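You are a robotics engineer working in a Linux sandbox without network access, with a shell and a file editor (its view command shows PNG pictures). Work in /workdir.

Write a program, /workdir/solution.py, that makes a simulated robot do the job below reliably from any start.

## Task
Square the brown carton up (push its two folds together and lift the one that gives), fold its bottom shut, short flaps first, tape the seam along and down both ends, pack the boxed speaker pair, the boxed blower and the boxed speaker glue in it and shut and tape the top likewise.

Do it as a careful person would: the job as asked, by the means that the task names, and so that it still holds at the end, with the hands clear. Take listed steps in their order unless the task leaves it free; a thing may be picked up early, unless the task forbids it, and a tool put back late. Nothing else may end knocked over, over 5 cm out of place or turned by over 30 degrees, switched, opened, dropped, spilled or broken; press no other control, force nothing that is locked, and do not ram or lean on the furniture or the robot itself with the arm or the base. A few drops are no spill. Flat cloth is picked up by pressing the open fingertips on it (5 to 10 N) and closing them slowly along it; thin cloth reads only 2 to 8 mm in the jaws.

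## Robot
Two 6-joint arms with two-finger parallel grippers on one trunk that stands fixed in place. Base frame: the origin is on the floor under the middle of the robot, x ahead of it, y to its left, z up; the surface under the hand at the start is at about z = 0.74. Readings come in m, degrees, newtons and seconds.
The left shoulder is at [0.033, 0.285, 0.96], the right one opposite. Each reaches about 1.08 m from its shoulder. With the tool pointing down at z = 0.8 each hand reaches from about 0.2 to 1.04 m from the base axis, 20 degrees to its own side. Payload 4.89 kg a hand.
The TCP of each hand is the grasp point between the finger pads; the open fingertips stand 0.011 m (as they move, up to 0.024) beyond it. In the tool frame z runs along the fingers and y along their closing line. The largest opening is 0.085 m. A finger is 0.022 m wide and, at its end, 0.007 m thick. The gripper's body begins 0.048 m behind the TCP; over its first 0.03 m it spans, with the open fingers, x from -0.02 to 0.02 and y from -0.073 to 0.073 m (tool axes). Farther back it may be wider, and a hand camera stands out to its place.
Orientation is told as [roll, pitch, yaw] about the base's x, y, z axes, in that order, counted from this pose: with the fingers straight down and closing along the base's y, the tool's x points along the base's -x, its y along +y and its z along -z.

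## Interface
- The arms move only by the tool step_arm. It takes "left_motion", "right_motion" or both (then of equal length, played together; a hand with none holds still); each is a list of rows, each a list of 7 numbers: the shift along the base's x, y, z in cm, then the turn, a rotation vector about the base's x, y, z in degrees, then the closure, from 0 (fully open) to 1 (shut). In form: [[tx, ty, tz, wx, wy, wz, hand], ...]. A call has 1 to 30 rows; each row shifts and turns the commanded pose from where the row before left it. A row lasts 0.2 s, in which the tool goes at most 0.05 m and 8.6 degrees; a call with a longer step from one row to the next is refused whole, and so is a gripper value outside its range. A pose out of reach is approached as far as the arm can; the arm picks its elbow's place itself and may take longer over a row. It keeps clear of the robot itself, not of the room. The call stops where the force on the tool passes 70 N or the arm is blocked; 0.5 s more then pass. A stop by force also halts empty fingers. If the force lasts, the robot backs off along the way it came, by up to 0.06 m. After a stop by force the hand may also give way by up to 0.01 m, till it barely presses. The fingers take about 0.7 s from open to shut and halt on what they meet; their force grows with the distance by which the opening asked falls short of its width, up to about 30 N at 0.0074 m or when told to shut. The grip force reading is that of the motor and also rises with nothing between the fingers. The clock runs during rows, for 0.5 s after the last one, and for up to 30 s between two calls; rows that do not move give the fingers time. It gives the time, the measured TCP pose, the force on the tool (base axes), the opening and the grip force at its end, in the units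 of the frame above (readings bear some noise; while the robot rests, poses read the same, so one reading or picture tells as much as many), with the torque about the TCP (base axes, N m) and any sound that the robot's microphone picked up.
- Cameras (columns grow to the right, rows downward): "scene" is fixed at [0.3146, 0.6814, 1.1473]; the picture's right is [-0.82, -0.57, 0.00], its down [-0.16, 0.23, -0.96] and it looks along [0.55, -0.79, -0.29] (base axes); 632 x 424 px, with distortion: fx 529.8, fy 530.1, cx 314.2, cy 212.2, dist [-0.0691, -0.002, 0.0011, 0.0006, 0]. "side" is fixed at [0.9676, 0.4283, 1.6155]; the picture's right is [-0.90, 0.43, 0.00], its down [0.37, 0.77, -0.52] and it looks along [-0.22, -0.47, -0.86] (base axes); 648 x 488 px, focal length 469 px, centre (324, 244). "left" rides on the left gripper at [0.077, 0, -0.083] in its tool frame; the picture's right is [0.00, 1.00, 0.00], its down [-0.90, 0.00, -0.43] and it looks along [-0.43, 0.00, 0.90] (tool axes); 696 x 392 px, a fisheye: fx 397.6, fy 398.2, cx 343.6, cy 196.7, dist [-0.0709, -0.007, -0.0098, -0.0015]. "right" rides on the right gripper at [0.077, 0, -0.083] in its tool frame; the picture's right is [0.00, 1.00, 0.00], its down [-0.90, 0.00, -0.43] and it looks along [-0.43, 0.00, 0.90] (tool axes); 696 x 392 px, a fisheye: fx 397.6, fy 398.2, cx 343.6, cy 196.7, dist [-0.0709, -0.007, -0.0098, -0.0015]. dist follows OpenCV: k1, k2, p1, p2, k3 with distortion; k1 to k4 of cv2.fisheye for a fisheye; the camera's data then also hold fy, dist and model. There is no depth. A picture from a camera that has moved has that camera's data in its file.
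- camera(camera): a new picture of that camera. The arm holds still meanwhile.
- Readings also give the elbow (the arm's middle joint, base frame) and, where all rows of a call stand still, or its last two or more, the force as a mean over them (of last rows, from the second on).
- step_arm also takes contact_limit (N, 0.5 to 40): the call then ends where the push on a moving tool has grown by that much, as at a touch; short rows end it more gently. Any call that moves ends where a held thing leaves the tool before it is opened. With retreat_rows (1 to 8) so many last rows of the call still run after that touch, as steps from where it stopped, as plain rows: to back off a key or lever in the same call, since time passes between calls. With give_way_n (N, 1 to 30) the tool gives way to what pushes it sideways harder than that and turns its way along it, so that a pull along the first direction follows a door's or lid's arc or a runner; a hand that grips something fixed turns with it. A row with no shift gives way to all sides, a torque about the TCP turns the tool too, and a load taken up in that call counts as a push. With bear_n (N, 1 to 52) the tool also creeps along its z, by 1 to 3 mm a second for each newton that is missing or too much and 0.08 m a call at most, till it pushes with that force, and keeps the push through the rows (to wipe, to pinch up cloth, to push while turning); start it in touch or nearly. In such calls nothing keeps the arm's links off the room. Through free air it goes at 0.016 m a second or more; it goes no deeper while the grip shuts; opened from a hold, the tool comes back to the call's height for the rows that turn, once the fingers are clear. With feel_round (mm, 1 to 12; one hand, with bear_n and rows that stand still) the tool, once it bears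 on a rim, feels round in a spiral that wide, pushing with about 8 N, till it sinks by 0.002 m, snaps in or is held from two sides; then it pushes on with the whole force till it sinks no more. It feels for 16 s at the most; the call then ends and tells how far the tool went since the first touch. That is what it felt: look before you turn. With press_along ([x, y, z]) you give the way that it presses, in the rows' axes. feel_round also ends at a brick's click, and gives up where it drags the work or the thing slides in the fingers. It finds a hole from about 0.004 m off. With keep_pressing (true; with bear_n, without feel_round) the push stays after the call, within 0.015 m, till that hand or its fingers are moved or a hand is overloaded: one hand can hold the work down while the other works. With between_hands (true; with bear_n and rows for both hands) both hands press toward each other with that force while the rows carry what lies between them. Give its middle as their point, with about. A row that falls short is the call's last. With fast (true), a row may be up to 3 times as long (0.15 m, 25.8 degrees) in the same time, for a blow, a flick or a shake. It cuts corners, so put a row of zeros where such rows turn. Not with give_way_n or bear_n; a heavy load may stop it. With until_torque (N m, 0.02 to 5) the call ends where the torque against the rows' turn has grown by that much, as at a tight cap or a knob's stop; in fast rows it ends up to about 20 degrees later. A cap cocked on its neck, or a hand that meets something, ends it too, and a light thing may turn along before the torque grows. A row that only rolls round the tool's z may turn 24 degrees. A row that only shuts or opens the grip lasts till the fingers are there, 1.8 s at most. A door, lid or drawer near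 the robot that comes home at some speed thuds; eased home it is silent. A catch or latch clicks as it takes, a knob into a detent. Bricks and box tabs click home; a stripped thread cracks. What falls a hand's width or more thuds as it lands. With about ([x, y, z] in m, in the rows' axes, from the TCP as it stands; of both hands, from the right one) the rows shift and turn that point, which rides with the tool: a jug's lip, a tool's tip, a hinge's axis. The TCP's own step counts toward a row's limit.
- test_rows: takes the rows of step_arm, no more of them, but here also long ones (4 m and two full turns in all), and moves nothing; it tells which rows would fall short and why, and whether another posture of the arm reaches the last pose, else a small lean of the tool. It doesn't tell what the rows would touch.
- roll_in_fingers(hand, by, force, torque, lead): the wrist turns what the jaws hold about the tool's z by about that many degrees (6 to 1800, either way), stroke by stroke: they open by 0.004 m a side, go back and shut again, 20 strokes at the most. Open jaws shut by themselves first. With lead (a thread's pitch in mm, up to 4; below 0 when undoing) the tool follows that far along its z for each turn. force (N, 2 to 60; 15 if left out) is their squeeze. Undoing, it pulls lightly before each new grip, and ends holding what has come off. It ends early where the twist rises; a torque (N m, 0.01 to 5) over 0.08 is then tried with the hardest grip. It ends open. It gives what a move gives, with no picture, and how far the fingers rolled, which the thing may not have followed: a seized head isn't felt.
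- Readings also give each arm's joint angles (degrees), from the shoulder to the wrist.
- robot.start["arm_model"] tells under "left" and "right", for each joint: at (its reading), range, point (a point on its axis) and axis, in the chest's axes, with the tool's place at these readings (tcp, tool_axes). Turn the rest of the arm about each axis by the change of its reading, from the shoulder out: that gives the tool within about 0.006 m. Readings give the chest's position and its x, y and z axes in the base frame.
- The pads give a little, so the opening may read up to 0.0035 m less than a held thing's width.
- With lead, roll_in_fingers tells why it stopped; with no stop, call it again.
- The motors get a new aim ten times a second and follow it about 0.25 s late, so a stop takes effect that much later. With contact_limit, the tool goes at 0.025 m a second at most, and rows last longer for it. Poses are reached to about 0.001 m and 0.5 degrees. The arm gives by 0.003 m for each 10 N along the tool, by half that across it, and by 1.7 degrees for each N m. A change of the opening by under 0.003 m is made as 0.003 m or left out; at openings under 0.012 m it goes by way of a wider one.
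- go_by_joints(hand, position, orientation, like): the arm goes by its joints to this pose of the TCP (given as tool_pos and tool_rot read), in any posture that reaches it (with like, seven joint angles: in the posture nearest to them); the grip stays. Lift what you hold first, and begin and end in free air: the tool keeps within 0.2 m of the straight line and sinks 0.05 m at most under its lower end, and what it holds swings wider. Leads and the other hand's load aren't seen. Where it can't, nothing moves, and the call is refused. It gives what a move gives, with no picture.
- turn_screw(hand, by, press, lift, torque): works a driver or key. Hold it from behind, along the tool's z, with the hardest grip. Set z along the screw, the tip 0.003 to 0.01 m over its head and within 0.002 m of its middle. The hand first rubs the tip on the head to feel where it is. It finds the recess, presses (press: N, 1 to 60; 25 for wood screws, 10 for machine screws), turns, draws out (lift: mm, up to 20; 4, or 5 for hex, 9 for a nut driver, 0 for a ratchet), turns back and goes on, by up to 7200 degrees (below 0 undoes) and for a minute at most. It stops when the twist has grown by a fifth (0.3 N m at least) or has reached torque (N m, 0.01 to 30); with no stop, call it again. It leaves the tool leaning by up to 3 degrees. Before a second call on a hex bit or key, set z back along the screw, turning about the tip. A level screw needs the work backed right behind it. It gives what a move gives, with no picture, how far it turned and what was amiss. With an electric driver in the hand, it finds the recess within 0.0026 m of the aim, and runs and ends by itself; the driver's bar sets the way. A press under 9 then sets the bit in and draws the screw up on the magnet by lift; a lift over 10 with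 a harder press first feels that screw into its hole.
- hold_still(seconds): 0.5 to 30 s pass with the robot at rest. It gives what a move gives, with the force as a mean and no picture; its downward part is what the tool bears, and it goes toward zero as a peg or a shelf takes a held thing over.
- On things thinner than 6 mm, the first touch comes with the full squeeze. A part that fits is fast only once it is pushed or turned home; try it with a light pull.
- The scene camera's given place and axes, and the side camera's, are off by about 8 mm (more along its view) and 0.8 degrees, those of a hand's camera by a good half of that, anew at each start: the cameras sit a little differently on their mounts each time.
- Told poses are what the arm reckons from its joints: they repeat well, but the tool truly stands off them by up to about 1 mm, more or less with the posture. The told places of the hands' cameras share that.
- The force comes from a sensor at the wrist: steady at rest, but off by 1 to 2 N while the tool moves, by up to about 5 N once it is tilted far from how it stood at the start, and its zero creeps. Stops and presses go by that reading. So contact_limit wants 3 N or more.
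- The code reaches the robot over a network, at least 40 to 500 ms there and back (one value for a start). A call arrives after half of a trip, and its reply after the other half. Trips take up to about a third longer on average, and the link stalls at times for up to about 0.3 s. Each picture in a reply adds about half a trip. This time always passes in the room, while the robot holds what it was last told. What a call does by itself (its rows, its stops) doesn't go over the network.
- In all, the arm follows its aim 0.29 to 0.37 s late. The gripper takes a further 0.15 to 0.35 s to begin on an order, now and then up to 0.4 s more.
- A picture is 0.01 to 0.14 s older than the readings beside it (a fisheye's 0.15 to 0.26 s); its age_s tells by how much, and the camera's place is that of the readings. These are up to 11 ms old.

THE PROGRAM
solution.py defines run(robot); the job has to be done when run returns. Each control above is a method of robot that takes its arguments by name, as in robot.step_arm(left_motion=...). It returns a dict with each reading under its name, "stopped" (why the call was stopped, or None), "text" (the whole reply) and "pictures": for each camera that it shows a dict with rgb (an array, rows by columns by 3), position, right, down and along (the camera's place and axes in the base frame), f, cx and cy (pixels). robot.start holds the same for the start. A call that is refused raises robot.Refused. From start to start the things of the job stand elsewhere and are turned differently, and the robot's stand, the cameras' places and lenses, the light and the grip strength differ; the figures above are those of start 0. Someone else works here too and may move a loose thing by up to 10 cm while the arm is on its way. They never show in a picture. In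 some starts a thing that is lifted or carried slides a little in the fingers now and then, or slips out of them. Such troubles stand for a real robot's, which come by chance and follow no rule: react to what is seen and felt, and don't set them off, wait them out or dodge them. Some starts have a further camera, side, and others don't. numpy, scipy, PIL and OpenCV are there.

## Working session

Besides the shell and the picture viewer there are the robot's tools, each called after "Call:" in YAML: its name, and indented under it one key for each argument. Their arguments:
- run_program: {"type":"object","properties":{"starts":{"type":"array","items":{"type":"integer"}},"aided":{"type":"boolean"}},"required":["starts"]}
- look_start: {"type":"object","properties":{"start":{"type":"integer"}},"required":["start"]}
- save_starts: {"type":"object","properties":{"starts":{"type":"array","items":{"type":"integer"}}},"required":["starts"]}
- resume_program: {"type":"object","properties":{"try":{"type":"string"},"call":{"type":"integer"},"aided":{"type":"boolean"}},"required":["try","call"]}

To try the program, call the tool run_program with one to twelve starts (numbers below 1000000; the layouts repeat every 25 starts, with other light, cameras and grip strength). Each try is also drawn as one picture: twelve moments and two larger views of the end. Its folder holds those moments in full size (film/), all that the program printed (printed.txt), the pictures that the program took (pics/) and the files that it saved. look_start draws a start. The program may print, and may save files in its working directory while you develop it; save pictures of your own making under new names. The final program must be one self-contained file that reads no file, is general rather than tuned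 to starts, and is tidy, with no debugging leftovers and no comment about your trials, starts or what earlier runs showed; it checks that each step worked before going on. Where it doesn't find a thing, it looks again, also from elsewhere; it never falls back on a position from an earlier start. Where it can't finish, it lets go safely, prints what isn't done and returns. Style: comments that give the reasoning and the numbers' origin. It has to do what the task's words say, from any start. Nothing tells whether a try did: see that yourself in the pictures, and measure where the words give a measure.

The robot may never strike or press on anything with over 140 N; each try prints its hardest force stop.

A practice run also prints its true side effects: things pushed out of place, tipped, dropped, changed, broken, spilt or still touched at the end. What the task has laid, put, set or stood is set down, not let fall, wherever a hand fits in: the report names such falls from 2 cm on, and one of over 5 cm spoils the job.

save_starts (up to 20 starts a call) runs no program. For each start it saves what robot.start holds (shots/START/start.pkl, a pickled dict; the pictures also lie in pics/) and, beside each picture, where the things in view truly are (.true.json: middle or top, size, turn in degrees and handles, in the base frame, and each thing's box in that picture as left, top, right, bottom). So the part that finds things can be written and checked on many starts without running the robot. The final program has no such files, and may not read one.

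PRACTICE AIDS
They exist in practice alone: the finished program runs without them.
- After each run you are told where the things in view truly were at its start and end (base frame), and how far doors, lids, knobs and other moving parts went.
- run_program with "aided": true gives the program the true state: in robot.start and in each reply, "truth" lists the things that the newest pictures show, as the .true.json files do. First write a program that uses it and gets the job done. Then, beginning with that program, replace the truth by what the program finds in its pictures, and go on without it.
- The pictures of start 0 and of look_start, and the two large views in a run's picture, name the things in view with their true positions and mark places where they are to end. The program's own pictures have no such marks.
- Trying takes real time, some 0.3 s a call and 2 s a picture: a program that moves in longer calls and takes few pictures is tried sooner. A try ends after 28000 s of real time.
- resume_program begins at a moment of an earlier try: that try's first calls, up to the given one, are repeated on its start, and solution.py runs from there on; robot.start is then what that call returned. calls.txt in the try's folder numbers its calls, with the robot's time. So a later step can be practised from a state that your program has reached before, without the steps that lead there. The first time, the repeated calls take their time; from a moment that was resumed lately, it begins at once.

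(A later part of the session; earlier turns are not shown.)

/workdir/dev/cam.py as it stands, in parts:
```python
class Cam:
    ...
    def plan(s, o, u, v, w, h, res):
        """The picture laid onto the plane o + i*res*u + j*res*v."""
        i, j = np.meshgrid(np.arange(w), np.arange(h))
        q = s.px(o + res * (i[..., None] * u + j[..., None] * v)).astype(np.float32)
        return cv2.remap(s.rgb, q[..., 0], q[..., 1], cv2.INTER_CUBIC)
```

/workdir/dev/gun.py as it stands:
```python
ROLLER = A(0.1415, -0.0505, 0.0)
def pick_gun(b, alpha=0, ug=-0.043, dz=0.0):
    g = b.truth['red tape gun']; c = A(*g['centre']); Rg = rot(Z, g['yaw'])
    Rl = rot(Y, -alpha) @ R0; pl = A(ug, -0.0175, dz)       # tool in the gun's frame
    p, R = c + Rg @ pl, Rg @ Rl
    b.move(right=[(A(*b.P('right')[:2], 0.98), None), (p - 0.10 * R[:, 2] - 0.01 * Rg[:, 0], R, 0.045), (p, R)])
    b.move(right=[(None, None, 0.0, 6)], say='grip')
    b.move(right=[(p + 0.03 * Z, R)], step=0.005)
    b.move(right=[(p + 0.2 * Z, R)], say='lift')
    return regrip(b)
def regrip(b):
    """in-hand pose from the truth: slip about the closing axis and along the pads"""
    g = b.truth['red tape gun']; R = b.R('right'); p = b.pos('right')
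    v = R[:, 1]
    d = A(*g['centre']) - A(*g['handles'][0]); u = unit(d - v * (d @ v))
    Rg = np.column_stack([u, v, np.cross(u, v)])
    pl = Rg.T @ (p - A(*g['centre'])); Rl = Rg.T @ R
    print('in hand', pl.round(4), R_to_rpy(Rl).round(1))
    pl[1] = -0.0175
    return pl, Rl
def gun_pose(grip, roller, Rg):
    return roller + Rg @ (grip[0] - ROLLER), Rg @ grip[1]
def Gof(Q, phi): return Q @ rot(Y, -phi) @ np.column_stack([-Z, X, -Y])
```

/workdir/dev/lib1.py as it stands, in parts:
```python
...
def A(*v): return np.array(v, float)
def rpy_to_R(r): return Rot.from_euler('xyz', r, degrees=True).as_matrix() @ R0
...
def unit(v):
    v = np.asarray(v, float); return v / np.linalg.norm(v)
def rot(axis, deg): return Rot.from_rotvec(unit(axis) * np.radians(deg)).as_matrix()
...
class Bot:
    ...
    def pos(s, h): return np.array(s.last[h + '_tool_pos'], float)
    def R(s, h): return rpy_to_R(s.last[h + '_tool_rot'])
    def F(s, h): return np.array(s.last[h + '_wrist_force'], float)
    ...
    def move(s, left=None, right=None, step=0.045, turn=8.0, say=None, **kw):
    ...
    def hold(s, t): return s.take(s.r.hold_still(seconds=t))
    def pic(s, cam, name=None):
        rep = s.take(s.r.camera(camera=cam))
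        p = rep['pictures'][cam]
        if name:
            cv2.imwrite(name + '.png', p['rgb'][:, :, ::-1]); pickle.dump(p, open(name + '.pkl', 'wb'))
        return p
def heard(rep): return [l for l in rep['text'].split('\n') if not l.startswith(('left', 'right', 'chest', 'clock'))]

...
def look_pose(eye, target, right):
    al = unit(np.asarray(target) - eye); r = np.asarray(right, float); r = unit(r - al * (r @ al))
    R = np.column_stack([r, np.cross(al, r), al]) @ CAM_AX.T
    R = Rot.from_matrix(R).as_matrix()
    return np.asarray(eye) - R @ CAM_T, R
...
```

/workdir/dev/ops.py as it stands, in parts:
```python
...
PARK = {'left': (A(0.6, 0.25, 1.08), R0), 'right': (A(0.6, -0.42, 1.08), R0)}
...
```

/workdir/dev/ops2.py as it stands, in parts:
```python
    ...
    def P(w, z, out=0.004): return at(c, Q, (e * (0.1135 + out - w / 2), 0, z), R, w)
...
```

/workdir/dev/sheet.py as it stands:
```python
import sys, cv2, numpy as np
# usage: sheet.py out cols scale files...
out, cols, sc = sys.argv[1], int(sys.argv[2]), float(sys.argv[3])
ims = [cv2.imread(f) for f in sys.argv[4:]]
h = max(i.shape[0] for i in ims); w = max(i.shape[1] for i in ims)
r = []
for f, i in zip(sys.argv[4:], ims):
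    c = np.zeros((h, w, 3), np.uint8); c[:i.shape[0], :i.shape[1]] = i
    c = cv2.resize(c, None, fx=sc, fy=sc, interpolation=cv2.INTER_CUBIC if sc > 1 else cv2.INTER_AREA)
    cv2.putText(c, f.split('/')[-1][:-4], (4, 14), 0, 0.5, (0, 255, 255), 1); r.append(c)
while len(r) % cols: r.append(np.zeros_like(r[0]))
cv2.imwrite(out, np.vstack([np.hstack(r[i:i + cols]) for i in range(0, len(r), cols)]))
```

```bash
cd /workdir; cat dev/e15.py; echo -------; cat dev/e16.py; echo -------; cat dev/e17.py; echo ------; cat dev/e3.py; echo -----; cat dev/e8.py
```

```text
def run(robot):
    b = Bot(robot)
    b.pic('side'); show(b, 'start')
    c, Q = frame(b, -90); print(c, atan2(Q[1, 0], Q[0, 0]), b.pos('left'), b.pos('right'))
    swivel(b, c, atan2(Q[1, 0], Q[0, 0]), A(0.73, -0.11, c[2]), -20)
    b.pic('side', 'a')
    c, Q = frame(b, -20); print(c, atan2(Q[1, 0], Q[0, 0]))
    S = lambda a, **k: {h: short_pose(c, Q, h, a, **k) for h in HANDS}
    b.both([S(0, gap=0.015, up=0.055), S(0, gap=0.015)], step=0.02)
    for a in (0, 20, 40, 60, 80, 100):
        b.both([S(max(0, a - 10)), S(a)], step=0.008); show(b, 'S%d' % a)
    b.pic('side', 'b')
    b.both([S(a) for a in (90, 75, 60, 45)] + [S(45, up=0.07)], step=0.015); show(b, 'rel')
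    b.move(right=[PARK['right']])
    crease2(b, 'left', c, Q)
    b.move(left=[PARK['left']])
    b.pic('side', 'c')
-------
def run(robot):
    b = Bot(robot)
    b.cmd = {h: v._replace(w=0.0) for h, v in b.cmd.items()}
    b.pic('side'); show(b, 'start')
    c, Q = frame(b, -20); print(c, atan2(Q[1, 0], Q[0, 0]))
    crease2(b, 'right', c, Q)
    c, Q = frame(b, -20); print(c, atan2(Q[1, 0], Q[0, 0]))
    long_both(b, c, Q)
    b.move(right=[PARK['right']])
    c, Q = frame(b, -20); print(c, atan2(Q[1, 0], Q[0, 0]))
    hold_a(b, c, Q)
    grip = pick_gun(b)
    b.move(right=[gun_pose(grip, c + Q @ A(0.15, -0.14, 0.0), Gof(Q, -5)), gun_pose(grip, c + Q @ A(0.145, 0, -0.03), Gof(Q, -5))])
    b.pic('side', 'b'); regrip(b); show(b, 'ready'); print(frame(b, -20))
-------
def run(robot):
    b = Bot(robot)
    b.pic('side')
    c = A(0.7385, -0.1, 0.917); Q = rot(Z, -14.4)
    grip = (A(-0.0555, -0.0175, -0.006), rpy_to_R([0, -34.8, 0]))
    b.cmd['left'] = b.cmd['left']._replace(w=0.07)
    def st(tag, rep):
        T = b.truth
        print(tag, 'F', (Q.T @ b.F('right')).round(1), 'FL', (Q.T @ b.F('left')).round(0), T['brown carton']['centre'][:2], [h[7:] for h in heard(rep)] or '')
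    def go(x, z, phi, **kw):
        st('%.3f %.3f %d' % (x, z, phi), b.move(right=[gun_pose(grip, c + Q @ A(x, 0, z), Gof(Q, phi))], **kw))
    st('L', b.move(left=[(b.P('left') - 0.011 * Z,)], step=0.002))
    go(0.14, -0.06, -5)
    for x in (0.119, 0.113): go(x, -0.06, -5, step=0.003)
    for z in (-0.045, -0.03, -0.003): go(x, z, -5, step=0.005)
    go(0.113, 0.006, -5, step=0.004)
    go(0.107, 0.010, -5, step=0.004)
    go(0.01, 0.010, -5, step=0.008)
    b.move(left=[(b.P('left') + 0.015 * Z,)], step=0.005)
    b.move(left=[(b.P('left') + 0.03 * Z,)], step=0.015)
    R = Q @ rot(X, -45) @ rot(Z, 90) @ R0
    HB = lambda z, y=0.055: at(c, Q, (0.0, y, z), R, 0.08, (-0.011, 0, 0))
    b.move(left=[(b.P('left') + Q @ A(0, 0.16, 0.02),), HB(0.05, 0.12), HB(0.012)])
    for z in (0.0, -0.009): st('HB', b.move(left=[HB(z)], step=0.003))
    for x, phi in ((-0.02, 20), (-0.05, 45), (-0.095, 62)): go(x, 0.008, phi, step=0.008, turn=6)
    for x, z in ((-0.108, 0.007), (-0.114, 0.002), (-0.114, -0.005), (-0.113, -0.015), (-0.111, -0.025), (-0.110, -0.04), (-0.110, -0.058)):
        go(x, z, 62, step=0.004)
    for phi in (48, 42): go(-0.112, -0.058, phi, turn=3)
    go(-0.17, -0.058, 45, step=0.01)
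    b.move(left=[HB(0.02)], step=0.005); b.move(left=[HB(0.08, 0.15)])
    b.move(right=[gun_pose(grip, c + Q @ A(-0.17, -0.25, 0.0), Gof(Q, 45))])
    b.move(left=[look_pose(c + Q @ A(-0.25, 0.12, 0.15), c, -Y)]); b.pic('left', 'l1')
    b.move(left=[look_pose(c + Q @ A(0.2, 0.25, 0.12), c + Q @ A(0.11, 0, -0.02), X * 0.8 - Y * 0.4)]); b.pic('left', 'l2')
    b.pic('side', 'd')
------
def square(b, amaxs=(80, 92, 100)):
    def ang(): return b.truth['brown carton left wall']['now']
    def st(tag):
        c = b.truth['brown carton']
        print('%-6s a=%.1f c=%s FL=%s FR=%s L=%s R=%s' % (tag, ang(), c['centre'][1:], b.F('left')[1:], b.F('right')[1:], b.pos('left')[1:], b.pos('right')[1:]))
    c = b.truth['brown carton']['centre']; cx = c[0]; yl = c[1] + 0.11; yr = yl - 0.37
    RL = RL0 = rot(Z, -90) @ R0; RR = rot(Z, 90) @ R0
    tL = tR = A(-0.011, 0, 0.0245)
    h = 0.741
    b.move(left=[(A(cx, yl + 0.006, 0.80) - RL @ tL, RL, 1.0), (A(cx, yl + 0.006, h + .003) - RL @ tL,), (A(cx, yl + 0.005, h) - RL @ tL, None, None, 3)],
           right=[(A(cx, yr - 0.006, 0.80) - RR @ tR, RR, 1.0), (A(cx, yr - 0.006, h + .003) - RR @ tR,), (A(cx, yr - 0.005, h) - RR @ tR, None, None, 3)])
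    st('down')
    for i in range(14):
        f = (b.F('left')[1] - b.F('right')[1]) / 2
        if f > 37: break
        d = min(0.004, (40 - f) / 5000)
        b.move(left=[(b.P('left') - d * Y,)], right=[(b.P('right') + d * Y,)], step=0.002); st('push')
    for i in range(4):
        b.move(right=[(b.P('right') + 0.005 * Z,)], step=0.002); st('lift')
    if ang() < 4: return
    def arc(a):
        d = 0.005 + 0.012 * min(1, a / 60)
        a = np.radians(a)
        return A(cx, yl - 0.22 - 0.15 * np.cos(a) - 0.003 * np.sin(a) + 0.002, 0.743 + 0.15 * np.sin(a) - 0.003 * np.cos(a) - 0.006) - RR @ tR
    b.move(left=[(A(cx, yl - 0.002, h) - RL @ tL, None, None, 4)], right=[(arc(18), None, None, 4)]); st('relax')
    b.move(right=[(arc(a),) for a in (25, 32, 39, 46, 53, 60)], step=0.01); st('arc60')
    RL = rot(X, -35) @ RL0
    b.move(left=[(A(cx, yl - 0.005, 0.754) - RL @ tL, RL)], step=0.01, turn=4); st('lean')
    a0 = 60
    for amax in amaxs:
        b.move(right=[(arc(a),) for a in np.linspace(a0, amax, 8)], step=0.01); st('arc%d' % amax)
        b.hold(1); st('hold')
        b.move(right=[(arc(a),) for a in np.linspace(amax, amax - 10, 3)], step=0.01); st('back10')
        a0 = amax - 20
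        b.move(right=[(arc(a),) for a in np.linspace(amax - 10, a0, 3)], step=0.01); st('back20')
    b.move(right=[(arc(a),) for a in np.linspace(a0, 40, 8)], step=0.01); st('back')
    b.move(right=[(b.P('right') + A(0, -0.06, 0.08),)], left=[(b.P('left') + A(0, 0.04, 0.06),)], step=0.02)
    state(b, 'released', ('side',), 's3')
def run(robot):
    b = Bot(robot)
    b.move(left=[(A(0.7, -0.04, 0.85), rot(Z, -90) @ R0, 1.0)], right=[(A(0.7, -0.43, 0.85), rot(Z, 90) @ R0, 1.0)])
    square(b)
-----
def tip_len(w): return 0.0245 - 0.0135 * (w / 0.085) ** 2.2
def run(robot):
    b = Bot(robot)
    def ang(): return b.truth['brown carton left wall']['now']
    def st(tag):
        c = b.truth['brown carton']
        print('%-6s a=%.1f c=%s FL=%s FR=%s L=%s R=%s' % (tag, ang(), c['centre'][1:], b.F('left')[1:], b.F('right')[1:], b.pos('left')[1:], b.pos('right')[1:]))
    cx = 0.704
    RL = RL0 = rot(Z, -90) @ R0; tL = A(-0.011, 0, 0.0245)
    yl = b.truth['brown carton']['centre'][1] + 0.11
    RL = rot(X, -35) @ RL0
    w = 0.03
    def V(th, deep=0.0):
        lean = min(50, 90 - th / 2); t = np.radians(th); l = np.radians(lean)
        hinge = A(cx, yl - 0.22 - 0.15 * np.cos(t), 0.743 + 0.15 * np.sin(t))
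        R = rot(X, lean) @ R0
        e = -R[:, 1]                       # from the upper to the lower fingertip
        n = A(0, -np.sin(t), -np.cos(t))    # the right wall's outward normal
        s = (0.003 - w * (e @ n) - 0.003 * n[2]) / n[1]
        U = hinge + A(0, s, 0.003)
        return U + e * w / 2 + R[:, 2] * (deep - tip_len(w)), R, 1 - w / 0.085
    b.move(left=[(A(cx, yl + 0.02, 0.78) - RL @ tL, RL), (A(cx, yl + 0.002, 0.746) - RL @ tL, RL)], right=[V(45, -0.07), V(45, -0.02)], step=0.02); st('near')
    b.move(right=[V(45)], step=0.005); st('seat')
    for top in (120, 128, 135):
        a0 = int(ang())
        if a0 < 95:
            b.move(right=[V(a) for a in np.linspace(a0, 95, 8)], step=0.01); st('V95')
        b.move(right=[V(102, 0.002)], step=0.01); st('V102')
        b.move(left=[(b.P('left') + A(0, 0.06, 0),)], step=0.02); st('away')
        for a in np.linspace(102, top, 4)[1:]:
            b.move(right=[V(a, 0.002)], step=0.006); st('V%d' % a)
        b.pic('side', 'v%d' % top)
        b.move(right=[V(a, 0.001) for a in np.linspace(top, 90, 6)], step=0.01); st('V90')
        b.move(right=[V(a, -0.003) for a in np.linspace(90, 80, 3)], step=0.01); st('V80')
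        b.move(right=[V(75, -0.05)], step=0.01); st('free')
        yl = b.truth['brown carton']['centre'][1] + 0.11
        b.move(left=[(A(cx, yl + 0.002, 0.746) - RL @ tL, RL)], right=[V(ang(), -0.03), V(ang())], step=0.01); st('seat')
```

```bash
cd /workdir/dev; python - <<'E'
s=open('e17.py').read()
s=s.replace("look_pose(c + Q @ A(-0.25, 0.12, 0.15), c, -Y)","look_pose(c + Q @ A(-0.25, 0.12, 0.15), c, Y)")
s=s.replace("    b.move(left=[look_pose(c + Q @ A(0.2, 0.25, 0.12), c + Q @ A(0.11, 0, -0.02), X * 0.8 - Y * 0.4)]); b.pic('left', 'l2')\n","    b.move(left=[PARK['left']])\n")
open('e17.py','w').write(s)
E
cat lib1.py cam.py gun.py ops.py ops2.py e17.py > ../solution.py; ls ../runs | tail -3
```

```text
034_start24
035_start24
036_start24
```

Call:
resume_program:
  try: "035_start24"
  call: 138
  aided: true

```text
start 24: the program crashed; ended at 343 s after 32 calls; force stops 0; side effects: spares gun is still touched; picture: runs/037_start24/film.png
truly, at the start (base frame, m): brown carton middle [0.704, -0.16, 0.742], turned -90.0 degrees; boxed speaker pair middle [0.946, -0.048, 0.755], turned -102.0 degrees; brown carton inside top [0.659, -0.16, 0.818], turned -90.0 degrees; boxed blower middle [0.713, 0.082, 0.755], turned -160.0 degrees; boxed speaker glue middle [0.812, 0.091, 0.758], turned -96.0 degrees; brown carton right bottom flap middle [0.619, -0.345, 0.744], turned to -0.0 degrees (shut 90.0, open 0.0); brown carton back bottom flap middle [0.615, -0.31, 0.751], turned to 0.0 degrees (shut 90.0, open 0.0); brown carton back wall middle [0.704, -0.31, 0.751], turned to 178.0 degrees (shut 90.0, open 0.0); brown carton back top flap middle [0.793, -0.31, 0.751], turned to 0.0 degrees (shut 90.0, open 0.0); red tape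 gun middle [0.818, -0.589, 0.769], turned 13.0 degrees; brown carton front bottom flap middle [0.615, -0.16, 0.742], turned to 0.0 degrees (shut 90.0, open 0.0); brown carton left bottom flap middle [0.619, -0.125, 0.748], turned to 0.0 degrees (shut 90.0, open 0.0); brown carton left wall middle [0.704, -0.125, 0.748], turned to 2.0 degrees (shut 90.0, open 0.0); brown carton front top flap middle [0.793, -0.16, 0.742], turned to 0.0 degrees (shut 90.0, open 0.0); brown carton left top flap middle [0.789, -0.125, 0.748], turned to 0.0 degrees (shut 90.0, open 0.0)
truly, at the end (base frame, m): brown carton middle [0.723, -0.178, 0.866], turned -13.0 degrees; boxed speaker pair middle [0.946, -0.048, 0.755], turned -102.0 degrees; brown carton inside top [0.74, -0.103, 0.911], turned -13.0 degrees; boxed blower middle [0.713, 0.085, 0.755], turned -161.0 degrees; boxed speaker glue middle [0.812, 0.091, 0.758], turned -96.0 degrees; red tape gun middle [0.455, -0.272, 1.048], turned -31.0 degrees; brown carton back bottom flap middle [0.755, -0.067, 0.917], turned to 90.4 degrees (shut 90.0, open 0.0); brown carton back wall middle [0.763, -0.03, 0.866], turned to 92.6 degrees (shut 90.0, open 0.0); brown carton right bottom flap middle [0.815, -0.119, 0.91], turned to 94.4 degrees (shut 90.0, open 0.0); brown carton left bottom flap middle [0.671, -0.089, 0.91], turned to 94.8 degrees (shut 90.0, open 0.0); brown carton front bottom flap middle [0.731, -0.141, 0.917], turned to 90.4 degrees (shut 90.0, open 0.0); brown carton left wall middle [0.634, -0.079, 0.866], turned to 87.4 degrees (shut 90.0, open 0.0); brown carton right wall middle [0.852, -0.129, 0.866], turned to 87.4 degrees (shut 90.0, open 0.0); brown carton back top flap middle [0.763, -0.031, 0.778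], turned to 1.4 degrees (shut 90.0, open 0.0); brown carton left top flap middle [0.634, -0.079, 0.782], turned to 0.0 degrees (shut 90.0, open 0.0); brown carton right top flap middle [0.852, -0.129, 0.782], turned to -0.0 degrees (shut 90.0, open 0.0)
truly, parts that move: brown carton right bottom flap turns from 90 (shut) to 0 (open) degrees: -0 at the start, -0 to 94.4 on the way, 94.4 at the end; brown carton back bottom flap turns from 90 (shut) to 0 (open) degrees: 0 at the start, 0 to 90.4 on the way, 90.4 at the end; brown carton back wall turns from 90 (shut) to 0 (open) degrees: 178 at the start, 92.6 to 178 on the way, 92.6 at the end; brown carton back top flap turns from 90 (shut) to 0 (open) degrees: 0 at the start, 0 to 7.3 on the way, 1.4 at the end; brown carton front bottom flap turns from 90 (shut) to 0 (open) degrees: 0 at the start, 0 to 90.4 on the way, 90.4 at the end; brown carton left bottom flap turns from 90 (shut) to 0 (open) degrees: 0 at the start, 0 to 94.8 on the way, 94.8 at the end; brown carton left wall turns from 90 (shut) to 0 (open) degrees: 2 at the start, 2 to 87.4 on the way, 87.4 at the end; brown carton front top flap turns from 90 (shut) to 0 (open) degrees: 0 at the start, -1.6 to 1.6 on the way, 1.6 at the end
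']
0.113 -0.003 -5 F [ 6.5  0.2 -4.1] FL [-0. -2. 17.] [0.716, -0.17] ['rip']
0.113 0.006 -5 F [ 3.6  0.2 -2.7] FL [ 0. -1. 17.] [0.716, -0.17] ['rip']
0.107 0.010 -5 F [5.3 1.  0.7] FL [ 1. -1. 17.] [0.716, -0.17] 
0.010 0.010 -5 F [ 2.3 -0.   4.4] FL [ 1. -2. 16.] [0.716, -0.17] ['rip, rip']
STOP stopped in row 3 (left hand): the held thing left the tool; the commanded pose is now the measured one
HB F [ 1.   0.6 -3.2] FL [-0.  0.  7.] [0.715, -0.175] 
HB F [ 1.4  0.6 -4. ] FL [-2. -0. 22.] [0.715, -0.175] 
-0.020 0.008 20 F [ 1.9 -0.1  3.5] FL [-1.  0. 23.] [0.715, -0.174] ['rip']
-0.050 0.008 45 F [ 0.9 -0.3  0. ] FL [-1.  0. 22.] [0.715, -0.174] ['rip, rip']
-0.095 0.008 62 F [ 0.4  0.2 -0.1] FL [-2.  0. 23.] [0.715, -0.174] ['rip, rip']
-0.108 0.007 62 F [-0.1 -0.   1.2] FL [-1.  1. 22.] [0.715, -0.174] ['rip']
-0.114 0.002 62 F [0.6 1.1 3.7] FL [-1.  0. 22.] [0.715, -0.174] 
-0.114 -0.005 62 F [-2.2  1.9  6.7] FL [-1. -0. 23.] [0.715, -0.174] 
-0.113 -0.015 62 F [-2.   1.   6.4] FL [-1.  0. 23.] [0.715, -0.174] 
-0.111 -0.025 62 F [-1.2  0.7  6.1] FL [-1.  0. 22.] [0.715, -0.174] 
-0.110 -0.040 62 F [-1.1  1.3  7. ] FL [-1.  0. 22.] [0.715, -0.174] 
-0.110 -0.058 62 F [-0.8  1.5  6.8] FL [-1.  0. 22.] [0.715, -0.174] 
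-0.112 -0.058 48 F [-0.5  0.9  6.3] FL [-1.  1. 23.] [0.715, -0.174] 
-0.112 -0.058 42 F [-0.6  0.6  6.4] FL [-1.  0. 23.] [0.715, -0.174] 
-0.170 -0.058 45 F [-0.2  0.7  4.2] FL [-0.  0. 22.] [0.715, -0.174] 
STOP stopped in row 5 (left hand): the held thing left the tool; the commanded pose is now the measured one
SHORT right [ 0.401 -0.265  1.08 ] [ 0.4069 -0.2391  1.0769] [array([-46.68 ,  13.562,  24.528,  24.541]), np.float64(0.245)] []
Traceback (most recent call last):
  File "solution.py", line 350, in run
    b.move(right=[gun_pose(grip, c + Q @ A(-0.17, -0.25, 0.0), Gof(Q, 45))])
    ~~~~~~^^^^^^^^^^^^^^^^^^^^^^^^^^^^^^^^^^^^^^^^^^^^^^^^^^^^^^^^^^^^^^^^^^
  File "solution.py", line 98, in move
    print('SHORT', h, t[j - 1].p.round(3), s.pos(h), [np.round(x, 3) for x in wrist_angles(h, *t[j - 1][:2])], heard(rep)); raise RuntimeError('short')
                                                                                                                            ^^^^^^^^^^^^^^^^^^^^^^^^^^^
RuntimeError: short
```

```bash
cd /workdir; cat runs/037_start24/printed.txt | head -20; ls runs/037_start24 runs/037_start24/film; tail -30 runs/037_start24/calls.txt | cut -c1-150
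```

```text
L F [ 1.3  0.5 -3.6] FL [ 4. -3. 18.] [0.717, -0.171] 
0.140 -0.060 -5 F [ 1.4 -0.1 -3.7] FL [ 4. -2. 18.] [0.717, -0.171] 
0.119 -0.060 -5 F [ 5.   0.2 -4. ] FL [ 2. -2. 17.] [0.717, -0.171] 
0.113 -0.060 -5 F [ 7.5  0.6 -3.7] FL [ 1. -2. 17.] [0.716, -0.171] 
0.113 -0.045 -5 F [ 6.6  0.3 -4.8] FL [ 0. -1. 17.] [0.716, -0.171] ['rip']
0.113 -0.030 -5 F [ 6.1 -0.3 -4.9] FL [ 0. -1. 17.] [0.716, -0.17] ['rip']
0.113 -0.003 -5 F [ 6.5  0.2 -4.1] FL [-0. -2. 17.] [0.716, -0.17] ['rip']
0.113 0.006 -5 F [ 3.6  0.2 -2.7] FL [ 0. -1. 17.] [0.716, -0.17] ['rip']
0.107 0.010 -5 F [5.3 1.  0.7] FL [ 1. -1. 17.] [0.716, -0.17] 
0.010 0.010 -5 F [ 2.3 -0.   4.4] FL [ 1. -2. 16.] [0.716, -0.17] ['rip, rip']
STOP stopped in row 3 (left hand): the held thing left the tool; the commanded pose is now the measured one
HB F [ 1.   0.6 -3.2] FL [-0.  0.  7.] [0.715, -0.175] 
HB F [ 1.4  0.6 -4. ] FL [-2. -0. 22.] [0.715, -0.175] 
-0.020 0.008 20 F [ 1.9 -0.1  3.5] FL [-1.  0. 23.] [0.715, -0.174] ['rip']
-0.050 0.008 45 F [ 0.9 -0.3  0. ] FL [-1.  0. 22.] [0.715, -0.174] ['rip, rip']
-0.095 0.008 62 F [ 0.4  0.2 -0.1] FL [-2.  0. 23.] [0.715, -0.174] ['rip, rip']
-0.108 0.007 62 F [-0.1 -0.   1.2] FL [-1.  1. 22.] [0.715, -0.174] ['rip']
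-0.114 0.002 62 F [0.6 1.1 3.7] FL [-1.  0. 22.] [0.715, -0.174] 
-0.114 -0.005 62 F [-2.2  1.9  6.7] FL [-1. -0. 23.] [0.715, -0.174] 
-0.113 -0.015 62 F [-2.   1.   6.4] FL [-1.  0. 23.] [0.715, -0.174] 
runs/037_start24:
calls.txt
film
film.png
pics
printed.txt
solution.py

runs/037_start24/film:
00_285s.png
01_285s.png
02_302s.png
03_302s.png
04_302s.png
05_320s.png
06_320s.png
07_338s.png
08_338s.png
09_338s.png
10_343s.png
11_343s.png
141 288.1 s step_arm
142 290.2 s step_arm
143 291.3 s step_arm
144 292.6 s step_arm
145 293.9 s step_arm
146 295.8 s step_arm
147 297.1 s step_arm
148 298.2 s step_arm
149 301.6 s step_arm
150 303.4 s step_arm
151 304.5 s step_arm
152 309.6 s step_arm
153 311.2 s step_arm
154 312.5 s step_arm
155 316.2 s step_arm
156 319.9 s step_arm
157 323.2 s step_arm
158 324.7 s step_arm
159 325.8 s step_arm
160 327.0 s step_arm
161 328.3 s step_arm
162 329.6 s step_arm
163 331.1 s step_arm
164 332.8 s step_arm
165 334.5 s step_arm
166 335.6 s step_arm
167 337.8 s step_arm
168 339.8 s step_arm
169 341.1 s step_arm
170 343.3 s step_arm
```

View /workdir/runs/037_start24/film.png

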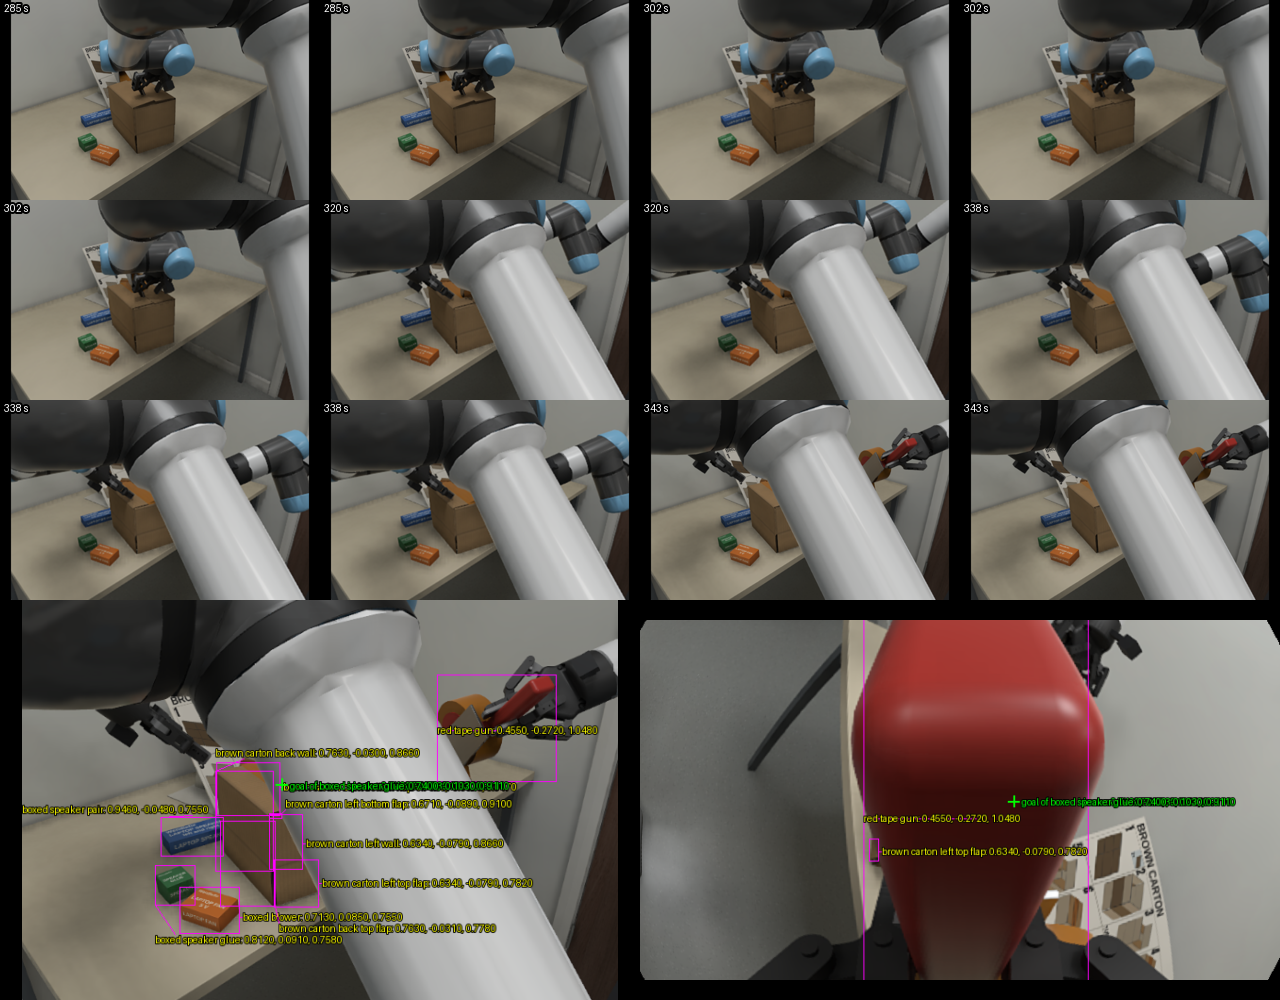

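```bash
cd /workdir; cat runs/036_start24/printed.txt | cut -c1-170 | head -60; sed -n '/^def run/,$p' runs/036_start24/solution.py
```

```text
L F [ 1.2  0.5 -3.8] FL [ 2. -1. 14.] [0.717, -0.174, 0.866] 90.4 87.3 []
0.140 -0.060 -5 F [ 1.7  0.4 -4.4] FL [ 2. -3. 14.] [0.717, -0.173, 0.866] 90.4 87.8 []
0.126 -0.060 -5 F [ 1.9  0.2 -3.2] FL [ 2. -2. 14.] [0.717, -0.173, 0.866] 90.4 87.9 []
0.122 -0.060 -5 F [ 4.2 -0.3 -3.7] FL [ 1. -2. 14.] [0.717, -0.173, 0.866] 90.4 88.1 []
0.119 -0.060 -5 F [ 5.6  0.8 -3.8] FL [ 1. -2. 13.] [0.716, -0.173, 0.866] 90.4 88.4 []
0.119 -0.030 -5 F [ 4.3  0.1 -4.3] FL [ 0. -2. 12.] [0.716, -0.172, 0.866] 90.4 89.4 []
0.119 -0.003 -5 F [ 4.2  0.1 -4.2] FL [ 0. -2. 12.] [0.716, -0.171, 0.866] 90.4 89.7 []
0.117 0.007 -5 F [ 2.7  0.6 -3.5] FL [ 1. -2. 12.] [0.716, -0.171, 0.866] 90.4 90.1 []
0.110 0.011 -5 F [2.7 0.5 0.9] FL [ 1. -2. 12.] [0.716, -0.171, 0.866] 90.4 90.4 ['heard: rip']
0.010 0.011 -5 F [2.7 0.3 4.1] FL [ 1. -2. 11.] [0.716, -0.171, 0.866] 90.4 90.4 ['heard: rip, rip']
STOP stopped in row 3 (left hand): the held thing left the tool; the commanded pose is now the measured one
HB F [ 1.6  0.4 -2.5] FL [1. 0. 2.] [0.716, -0.174, 0.866] 90.4 90.4 []
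HB F [ 1.6  0.4 -2.7] FL [-0.  1.  5.] [0.716, -0.174, 0.866] 90.3 90.4 []
HB F [ 1.6  0.5 -2.9] FL [-1.  1.  9.] [0.716, -0.174, 0.866] 90.3 90.4 []
-0.020 0.011 20 F [ 1.3  0.2 -0.3] FL [0. 1. 9.] [0.716, -0.174, 0.866] 90.3 90.4 ['heard: rip']
-0.050 0.011 45 F [ 1.5  0.3 -0.4] FL [-0.  1.  9.] [0.716, -0.174, 0.866] 90.3 90.4 ['heard: rip, rip']
-0.085 0.011 62 F [ 0.5  0.3 -0.5] FL [-0.  1.  9.] [0.716, -0.174, 0.866] 90.3 90.4 ['heard: rip, rip']
-0.105 0.011 62 F [-0.6 -0.1  1.4] FL [-0.  0.  9.] [0.716, -0.174, 0.866] 90.3 90.4 ['heard: rip']
-0.112 0.009 62 F [0.6 0.1 1.6] FL [-0.  1.  9.] [0.716, -0.174, 0.866] 90.3 90.4 []
-0.117 0.004 62 F [-1.4  0.4 -3.9] FL [1. 0. 9.] [0.718, -0.174, 0.866] 90.3 90.4 ['heard: rip']
-0.119 -0.005 62 F [-0.3  0.1 -4.1] FL [ 2. -0.  9.] [0.718, -0.174, 0.867] 90.3 90.4 []
-0.119 -0.020 62 F [-1.5  0.  -4.6] FL [ 2. -0.  9.] [0.718, -0.174, 0.866] 90.3 90.4 []
-0.119 -0.040 62 F [-2.   0.4 -4.5] FL [ 2. -0.  9.] [0.718, -0.174, 0.866] 90.3 90.4 []
-0.119 -0.058 62 F [-2.6  0.6 -3.8] FL [ 2. -1.  8.] [0.718, -0.174, 0.866] 90.2 90.4 []
-0.119 -0.058 52 F [-1.3 -0.3 -4.9] FL [2. 1. 9.] [0.718, -0.174, 0.866] 90.2 90.4 []
-0.119 -0.058 46 F [-0.8 -0.3 -4.5] FL [1. 0. 9.] [0.718, -0.174, 0.866] 90.2 90.4 []
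-0.119 -0.058 42 F [-1.6  0.3 -5.4] FL [1. 0. 9.] [0.718, -0.174, 0.866] 90.2 90.4 ['heard: snap']
-0.119 -0.058 38 F [-4.9  0.7 -3.1] FL [2. 0. 8.] [0.718, -0.174, 0.866] 90.2 90.4 []
-0.119 -0.058 34 F [-6.9 -0.  -0.7] FL [3. 0. 8.] [0.722, -0.175, 0.866] 90.2 90.4 []
-0.170 -0.058 40 F [ 1.   0.2 -5. ] FL [2. 1. 8.] [0.722, -0.175, 0.866] 90.2 90.4 []
def run(robot):
    b = Bot(robot)
    b.pic('side')
    c = A(0.7385, -0.1, 0.917); Q = rot(Z, -14.4)
    grip = (A(-0.0555, -0.0175, -0.006), rpy_to_R([0, -34.8, 0]))
    b.cmd['left'] = b.cmd['left']._replace(w=0.07)
    def st(tag, rep):
        T = b.truth
        print(tag, 'F', (Q.T @ b.F('right')).round(1), 'FL', (Q.T @ b.F('left')).round(0), T['brown carton']['centre'], T['brown carton front bottom flap']['now'], T['brown carton back bottom flap']['now'], heard(rep))
    def go(x, z, phi, **kw):
        st('%.3f %.3f %d' % (x, z, phi), b.move(right=[gun_pose(grip, c + Q @ A(x, 0, z), Gof(Q, phi))], **kw))
    st('L', b.move(left=[(b.P('left') - 0.006 * Z,)], step=0.002))
    go(0.14, -0.06, -5)
    for x in (0.126, 0.122, 0.119): go(x, -0.06, -5, step=0.003)
    for z in (-0.03, -0.003): go(x, z, -5, step=0.005)
    go(0.117, 0.007, -5, step=0.004)
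    go(0.11, 0.011, -5, step=0.004)
    go(0.01, 0.011, -5, step=0.008)
    b.move(left=[(b.P('left') + 0.015 * Z,)], step=0.005)
    b.move(left=[(b.P('left') + 0.03 * Z,)], step=0.015)
    R = Q @ rot(X, -45) @ rot(Z, 90) @ R0
    HB = lambda z, y=0.062: at(c, Q, (0.01, y, z), R, 0.07, (-0.011, 0, 0))
    b.move(left=[(b.P('left') + Q @ A(0, 0.16, 0.02),), HB(0.05, 0.12), HB(0.012)])
    for z in (0.003, 0.0, -0.002): st('HB', b.move(left=[HB(z)], step=0.003))
    b.pic('side', 'a')
    for x, phi in ((-0.02, 20), (-0.05, 45), (-0.085, 62)): go(x, 0.011, phi, step=0.008, turn=6)
    for x, z in ((-0.105, 0.011), (-0.112, 0.009), (-0.117, 0.004), (-0.119, -0.005), (-0.119, -0.02), (-0.119, -0.04), (-0.119, -0.058)):
        go(x, z, 62, step=0.004)
    b.pic('side', 'b'); b.pic('scene', 'bs')
    for phi in (52, 46, 42, 38, 34): go(-0.119, -0.058, phi, turn=3)
    b.pic('side', 'c')
    go(-0.17, -0.058, 40, step=0.01)
    b.pic('side', 'd'); b.pic('scene', 'ds')
```

```bash
cd /workdir/dev; cat > e18.py <<'E'
def run(robot):
    b = Bot(robot)
    b.pic('side')
    c = A(0.7385, -0.1, 0.917); Q = rot(Z, -14.4)
    grip = (A(-0.0555, -0.0175, -0.006), rpy_to_R([0, -34.8, 0]))
    b.cmd['left'] = b.cmd['left']._replace(w=0.08)
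    def roller():
        Rg = b.R('right') @ grip[1].T
        return Q.T @ (b.pos('right') + Rg @ (ROLLER - grip[0]) - c)
    def st(tag, rep):
        T = b.truth
        print(tag, 'at', roller().round(4), 'F', (Q.T @ b.F('right')).round(1), 'FL', (Q.T @ b.F('left')).round(0), T['brown carton']['centre'][:2], [h[7:] for h in heard(rep)] or '')
    def go(x, z, phi, **kw):
        st('%.3f %.3f %d' % (x, z, phi), b.move(right=[gun_pose(grip, c + Q @ A(x, 0, z), Gof(Q, phi))], **kw))
    def bear(dx, dz, along, n, rows):
        st('bear', b.move(right=[(b.P('right') + Q @ A(dx, 0, dz), None, None, rows)], bear_n=n, press_along=[float(v) for v in Q @ unit(along)]))
    st('0', b.hold(0.5))
    for x, z in ((-0.116, 0.006), (-0.120, 0.002), (-0.121, -0.004), (-0.118, -0.010)):
        go(x, z, 62, step=0.003)
    bear(0, 0, A(1, 0, 0), 6, 5)
    for i in range(3): bear(0, -0.015, A(1, 0, 0), 6, 5)
    x, _, z = roller()
    for phi in (54, 48, 44, 41): go(x - 0.003, z, phi, turn=3)
    go(-0.17, z, 45, step=0.01)
    b.move(left=[(b.P('left') + 0.012 * Z,)], step=0.005); b.move(left=[(b.P('left') + 0.02 * Z,)], step=0.005); b.move(left=[(b.P('left') + Q @ A(0, 0.1, 0.07),)])
    b.move(right=[gun_pose(grip, c + Q @ A(-0.15, -0.05, 0.05), Gof(Q, 45)), gun_pose(grip, c + Q @ A(0.05, -0.25, 0.05), Gof(Q, 10))])
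    regrip(b)
    b.move(left=[look_pose(c + Q @ A(-0.25, 0.12, 0.15), c, Y)]); b.pic('left', 'l1')
    b.move(left=[PARK['left']])
    b.pic('side', 'd')
E
cat lib1.py cam.py gun.py ops.py ops2.py e18.py > ../solution.py
```

```text
(no output)
```

Call:
resume_program:
  try: "037_start24"
  call: 158
  aided: true

```text
start 24: the program ran to its end; ended at 357 s after 23 calls; force stops 0; side effects: spares gun is still touched; picture: runs/038_start24/film.png
truly, at the start (base frame, m): brown carton middle [0.704, -0.16, 0.742], turned -90.0 degrees; boxed speaker pair middle [0.946, -0.048, 0.755], turned -102.0 degrees; brown carton inside top [0.659, -0.16, 0.818], turned -90.0 degrees; boxed blower middle [0.713, 0.082, 0.755], turned -160.0 degrees; boxed speaker glue middle [0.812, 0.091, 0.758], turned -96.0 degrees; brown carton right bottom flap middle [0.619, -0.345, 0.744], turned to -0.0 degrees (shut 90.0, open 0.0); brown carton back bottom flap middle [0.615, -0.31, 0.751], turned to 0.0 degrees (shut 90.0, open 0.0); brown carton back wall middle [0.704, -0.31, 0.751], turned to 178.0 degrees (shut 90.0, open 0.0); brown carton back top flap middle [0.793, -0.31, 0.751], turned to 0.0 degrees (shut 90.0, open 0.0); red tape gun middle [0.818, -0.589, 0.769], turned 13.0 degrees; brown carton front bottom flap middle [0.615, -0.16, 0.742], turned to 0.0 degrees (shut 90.0, open 0.0); brown carton left bottom flap middle [0.619, -0.125, 0.748], turned to 0.0 degrees (shut 90.0, open 0.0); brown carton left wall middle [0.704, -0.125, 0.748], turned to 2.0 degrees (shut 90.0, open 0.0); brown carton front top flap middle [0.793, -0.16, 0.742], turned to 0.0 degrees (shut 90.0, open 0.0); brown carton left top flap middle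 [0.789, -0.125, 0.748], turned to 0.0 degrees (shut 90.0, open 0.0)
truly, at the end (base frame, m): brown carton middle [0.715, -0.175, 0.866], turned -14.0 degrees; boxed speaker pair middle [0.946, -0.048, 0.755], turned -102.0 degrees; brown carton inside top [0.734, -0.101, 0.911], turned -14.0 degrees; boxed blower middle [0.713, 0.085, 0.755], turned -161.0 degrees; boxed speaker glue middle [0.812, 0.091, 0.758], turned -96.0 degrees; red tape gun middle [0.75, -0.365, 1.116], turned -33.0 degrees; brown carton front bottom flap middle [0.725, -0.138, 0.917], turned to 90.3 degrees (shut 90.0, open 0.0); brown carton right bottom flap middle [0.809, -0.118, 0.91], turned to 94.4 degrees (shut 90.0, open 0.0); brown carton left bottom flap middle [0.665, -0.085, 0.91], turned to 94.8 degrees (shut 90.0, open 0.0); brown carton back bottom flap middle [0.75, -0.065, 0.917], turned to 90.4 degrees (shut 90.0, open 0.0); brown carton back wall middle [0.759, -0.028, 0.866], turned to 92.6 degrees (shut 90.0, open 0.0); brown carton left wall middle [0.629, -0.074, 0.866], turned to 87.4 degrees (shut 90.0, open 0.0); brown carton right wall middle [0.846, -0.129, 0.866], turned to 87.4 degrees (shut 90.0, open 0.0); brown carton front top flap middle [0.715, -0.175, 0.778], turned to 0.9 degrees (shut 90.0, open 0.0); brown carton back top flap middle [0.759, -0.029, 0.778], turned to 2.0 degrees (shut 90.0, open 0.0); brown carton left top flap middle [0.629, -0.074, 0.782], turned to 0.0 degrees (shut 90.0, open 0.0)
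truly, parts that move: brown carton right bottom flap turns from 90 (shut) to 0 (open) degrees: -0 at the start, -0 to 94.4 on the way, 94.4 at the end; brown carton back bottom flap turns from 90 (shut) to 0 (open) degrees: 0 at the start, 0 to 90.4 on the way, 90.4 at the end; brown carton back wall turns from 90 (shut) to 0 (open) degrees: 178 at the start, 92.6 to 178 on the way, 92.6 at the end; brown carton back top flap turns from 90 (shut) to 0 (open) degrees: 0 at the start, 0 to 7.3 on the way, 2 at the end; brown carton front bottom flap turns from 90 (shut) to 0 (open) degrees: 0 at the start, 0 to 90.4 on the way, 90.3 at the end; brown carton left bottom flap turns from 90 (shut) to 0 (open) degrees: 0 at the start, 0 to 94.8 on the way, 94.8 at the end; brown carton left wall turns from 90 (shut) to 0 (open) degrees: 2 at the start, 2 to 87.4 on the way, 87.4 at the end; brown carton front top flap turns from 90 (shut) to 0 (open) degrees: 0 at the start, -1.6 to 1.6 on the way, 0.9 at the end
0 at [-0.1082 -0.0043  0.0109] F [-0.6 -0.1  1.6] FL [-1.  1. 23.] [0.715, -0.174] 
-0.116 0.006 62 at [-0.1144  0.      0.0082] F [0.4 0.5 3.5] FL [-1.  0. 22.] [0.715, -0.174] 
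-0.120 0.002 62 at [-0.1249  0.     -0.0025] F [-1.3  2.7 -5.8] FL [-2.  1. 23.] [0.715, -0.174] ['rip']
-0.121 -0.004 62 at [-0.1243  0.0002 -0.0089] F [-1.2  0.4 -4.5] FL [-1.  0. 22.] [0.715, -0.174] 
-0.118 -0.010 62 at [-0.1233  0.0011 -0.0171] F [-4.   0.8 -3.6] FL [-0.  0. 22.] [0.715, -0.174] ['rip']
bear at [-0.1225  0.0016 -0.0175] F [-4.4  0.8 -4.2] FL [-1.  1. 22.] [0.716, -0.174] 
bear at [-0.1221  0.0011 -0.0325] F [-4.4  0.2 -3.3] FL [-1.  1. 23.] [0.716, -0.174] 
bear at [-0.1216  0.0012 -0.0478] F [-4.8  0.5 -3.4] FL [-1.  1. 22.] [0.716, -0.174] ['rip']
bear at [-0.1212  0.0016 -0.0633] F [-4.7  0.2 -3.8] FL [-0.  1. 22.] [0.716, -0.174] 
-0.124 -0.063 54 at [-0.1206  0.0002 -0.061 ] F [-2.3  0.8 -5.3] FL [ 0.  1. 22.] [0.716, -0.174] 
-0.124 -0.063 48 at [-0.1205 -0.0002 -0.0612] F [-1.4  0.1 -5.2] FL [-1.  0. 22.] [0.716, -0.174] 
-0.124 -0.063 44 at [-0.1204  0.0006 -0.061 ] F [-2.2  0.1 -4.5] FL [-0.  0. 22.] [0.716, -0.174] 
-0.124 -0.063 41 at [-0.1217  0.0008 -0.0615] F [-4.9  0.6 -3.7] FL [-1.  1. 23.] [0.716, -0.174] ['snap']
-0.170 -0.063 45 at [-1.651e-01  1.000e-04 -6.050e-02] F [ 0.9  0.  -4.4] FL [-1.  1. 23.] [0.716, -0.174] 
STOP stopped in row 1 (left hand): the held thing left the tool; the commanded pose is now the measured one
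in hand [-0.0557 -0.0162 -0.0059] [  0.  -31.2  -0. ]
```

```bash
cd /workdir; ls runs/038_start24; python dev/sheet.py tmp/v.png 2 1.0 runs/038_start24/l1.png runs/038_start24/d.png
```

```text
calls.txt
d.pkl
d.png
film
film.png
l1.pkl
l1.png
pics
printed.txt
solution.py
```

View /workdir/tmp/v.png

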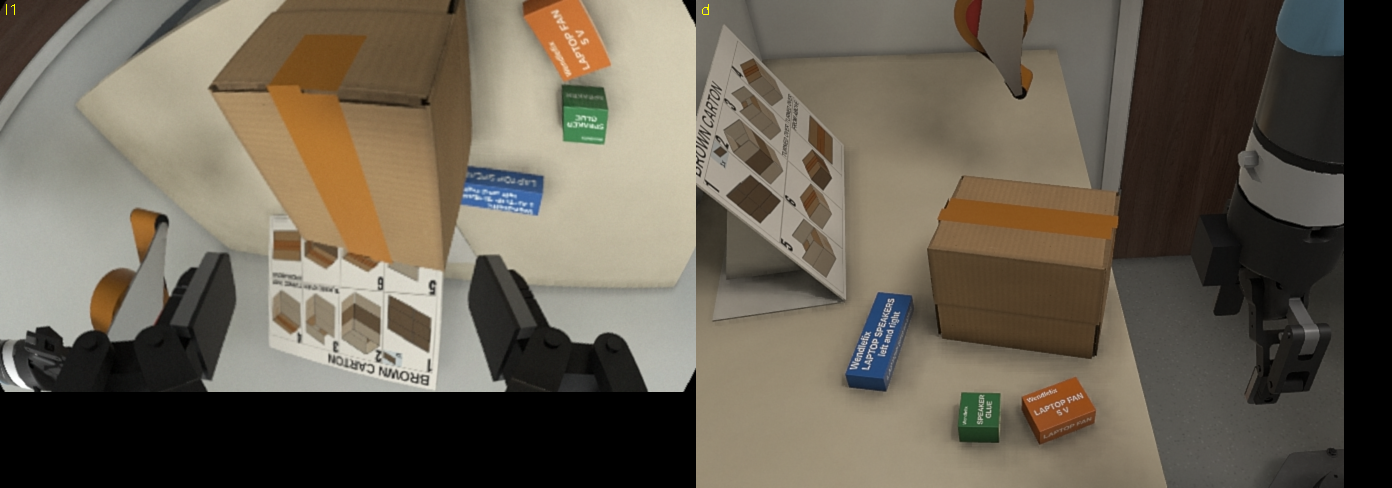

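```bash
cd /workdir; cat > tmp/pv.py <<'E'
import sys; sys.path.insert(0,'dev')
exec(open('dev/lib1.py').read()); exec(open('dev/cam.py').read())
p=Cam(pickle.load(open('runs/038_start24/l1.pkl','rb')))
c=A(0.7375,-0.1015,0.9185); Q=rot(Z,-14.4)
top=p.plan(c+Q@A(0.14,0.1,0),-Q[:,1],-Q[:,0],400,560,0.0005)
wall=p.plan(c+Q@A(-0.1135,0.1,0.02),-Q[:,1],-Z,400,280,0.0005)
im=np.vstack([top,wall])[:,:,::-1]
im=np.hstack([im,cv2.resize(p.rgb[0:280,190:490,::-1],None,fx=3,fy=3,interpolation=cv2.INTER_CUBIC)])
cv2.imwrite('tmp/v.png',im)
E
python tmp/pv.py
```

```text
(no output)
```

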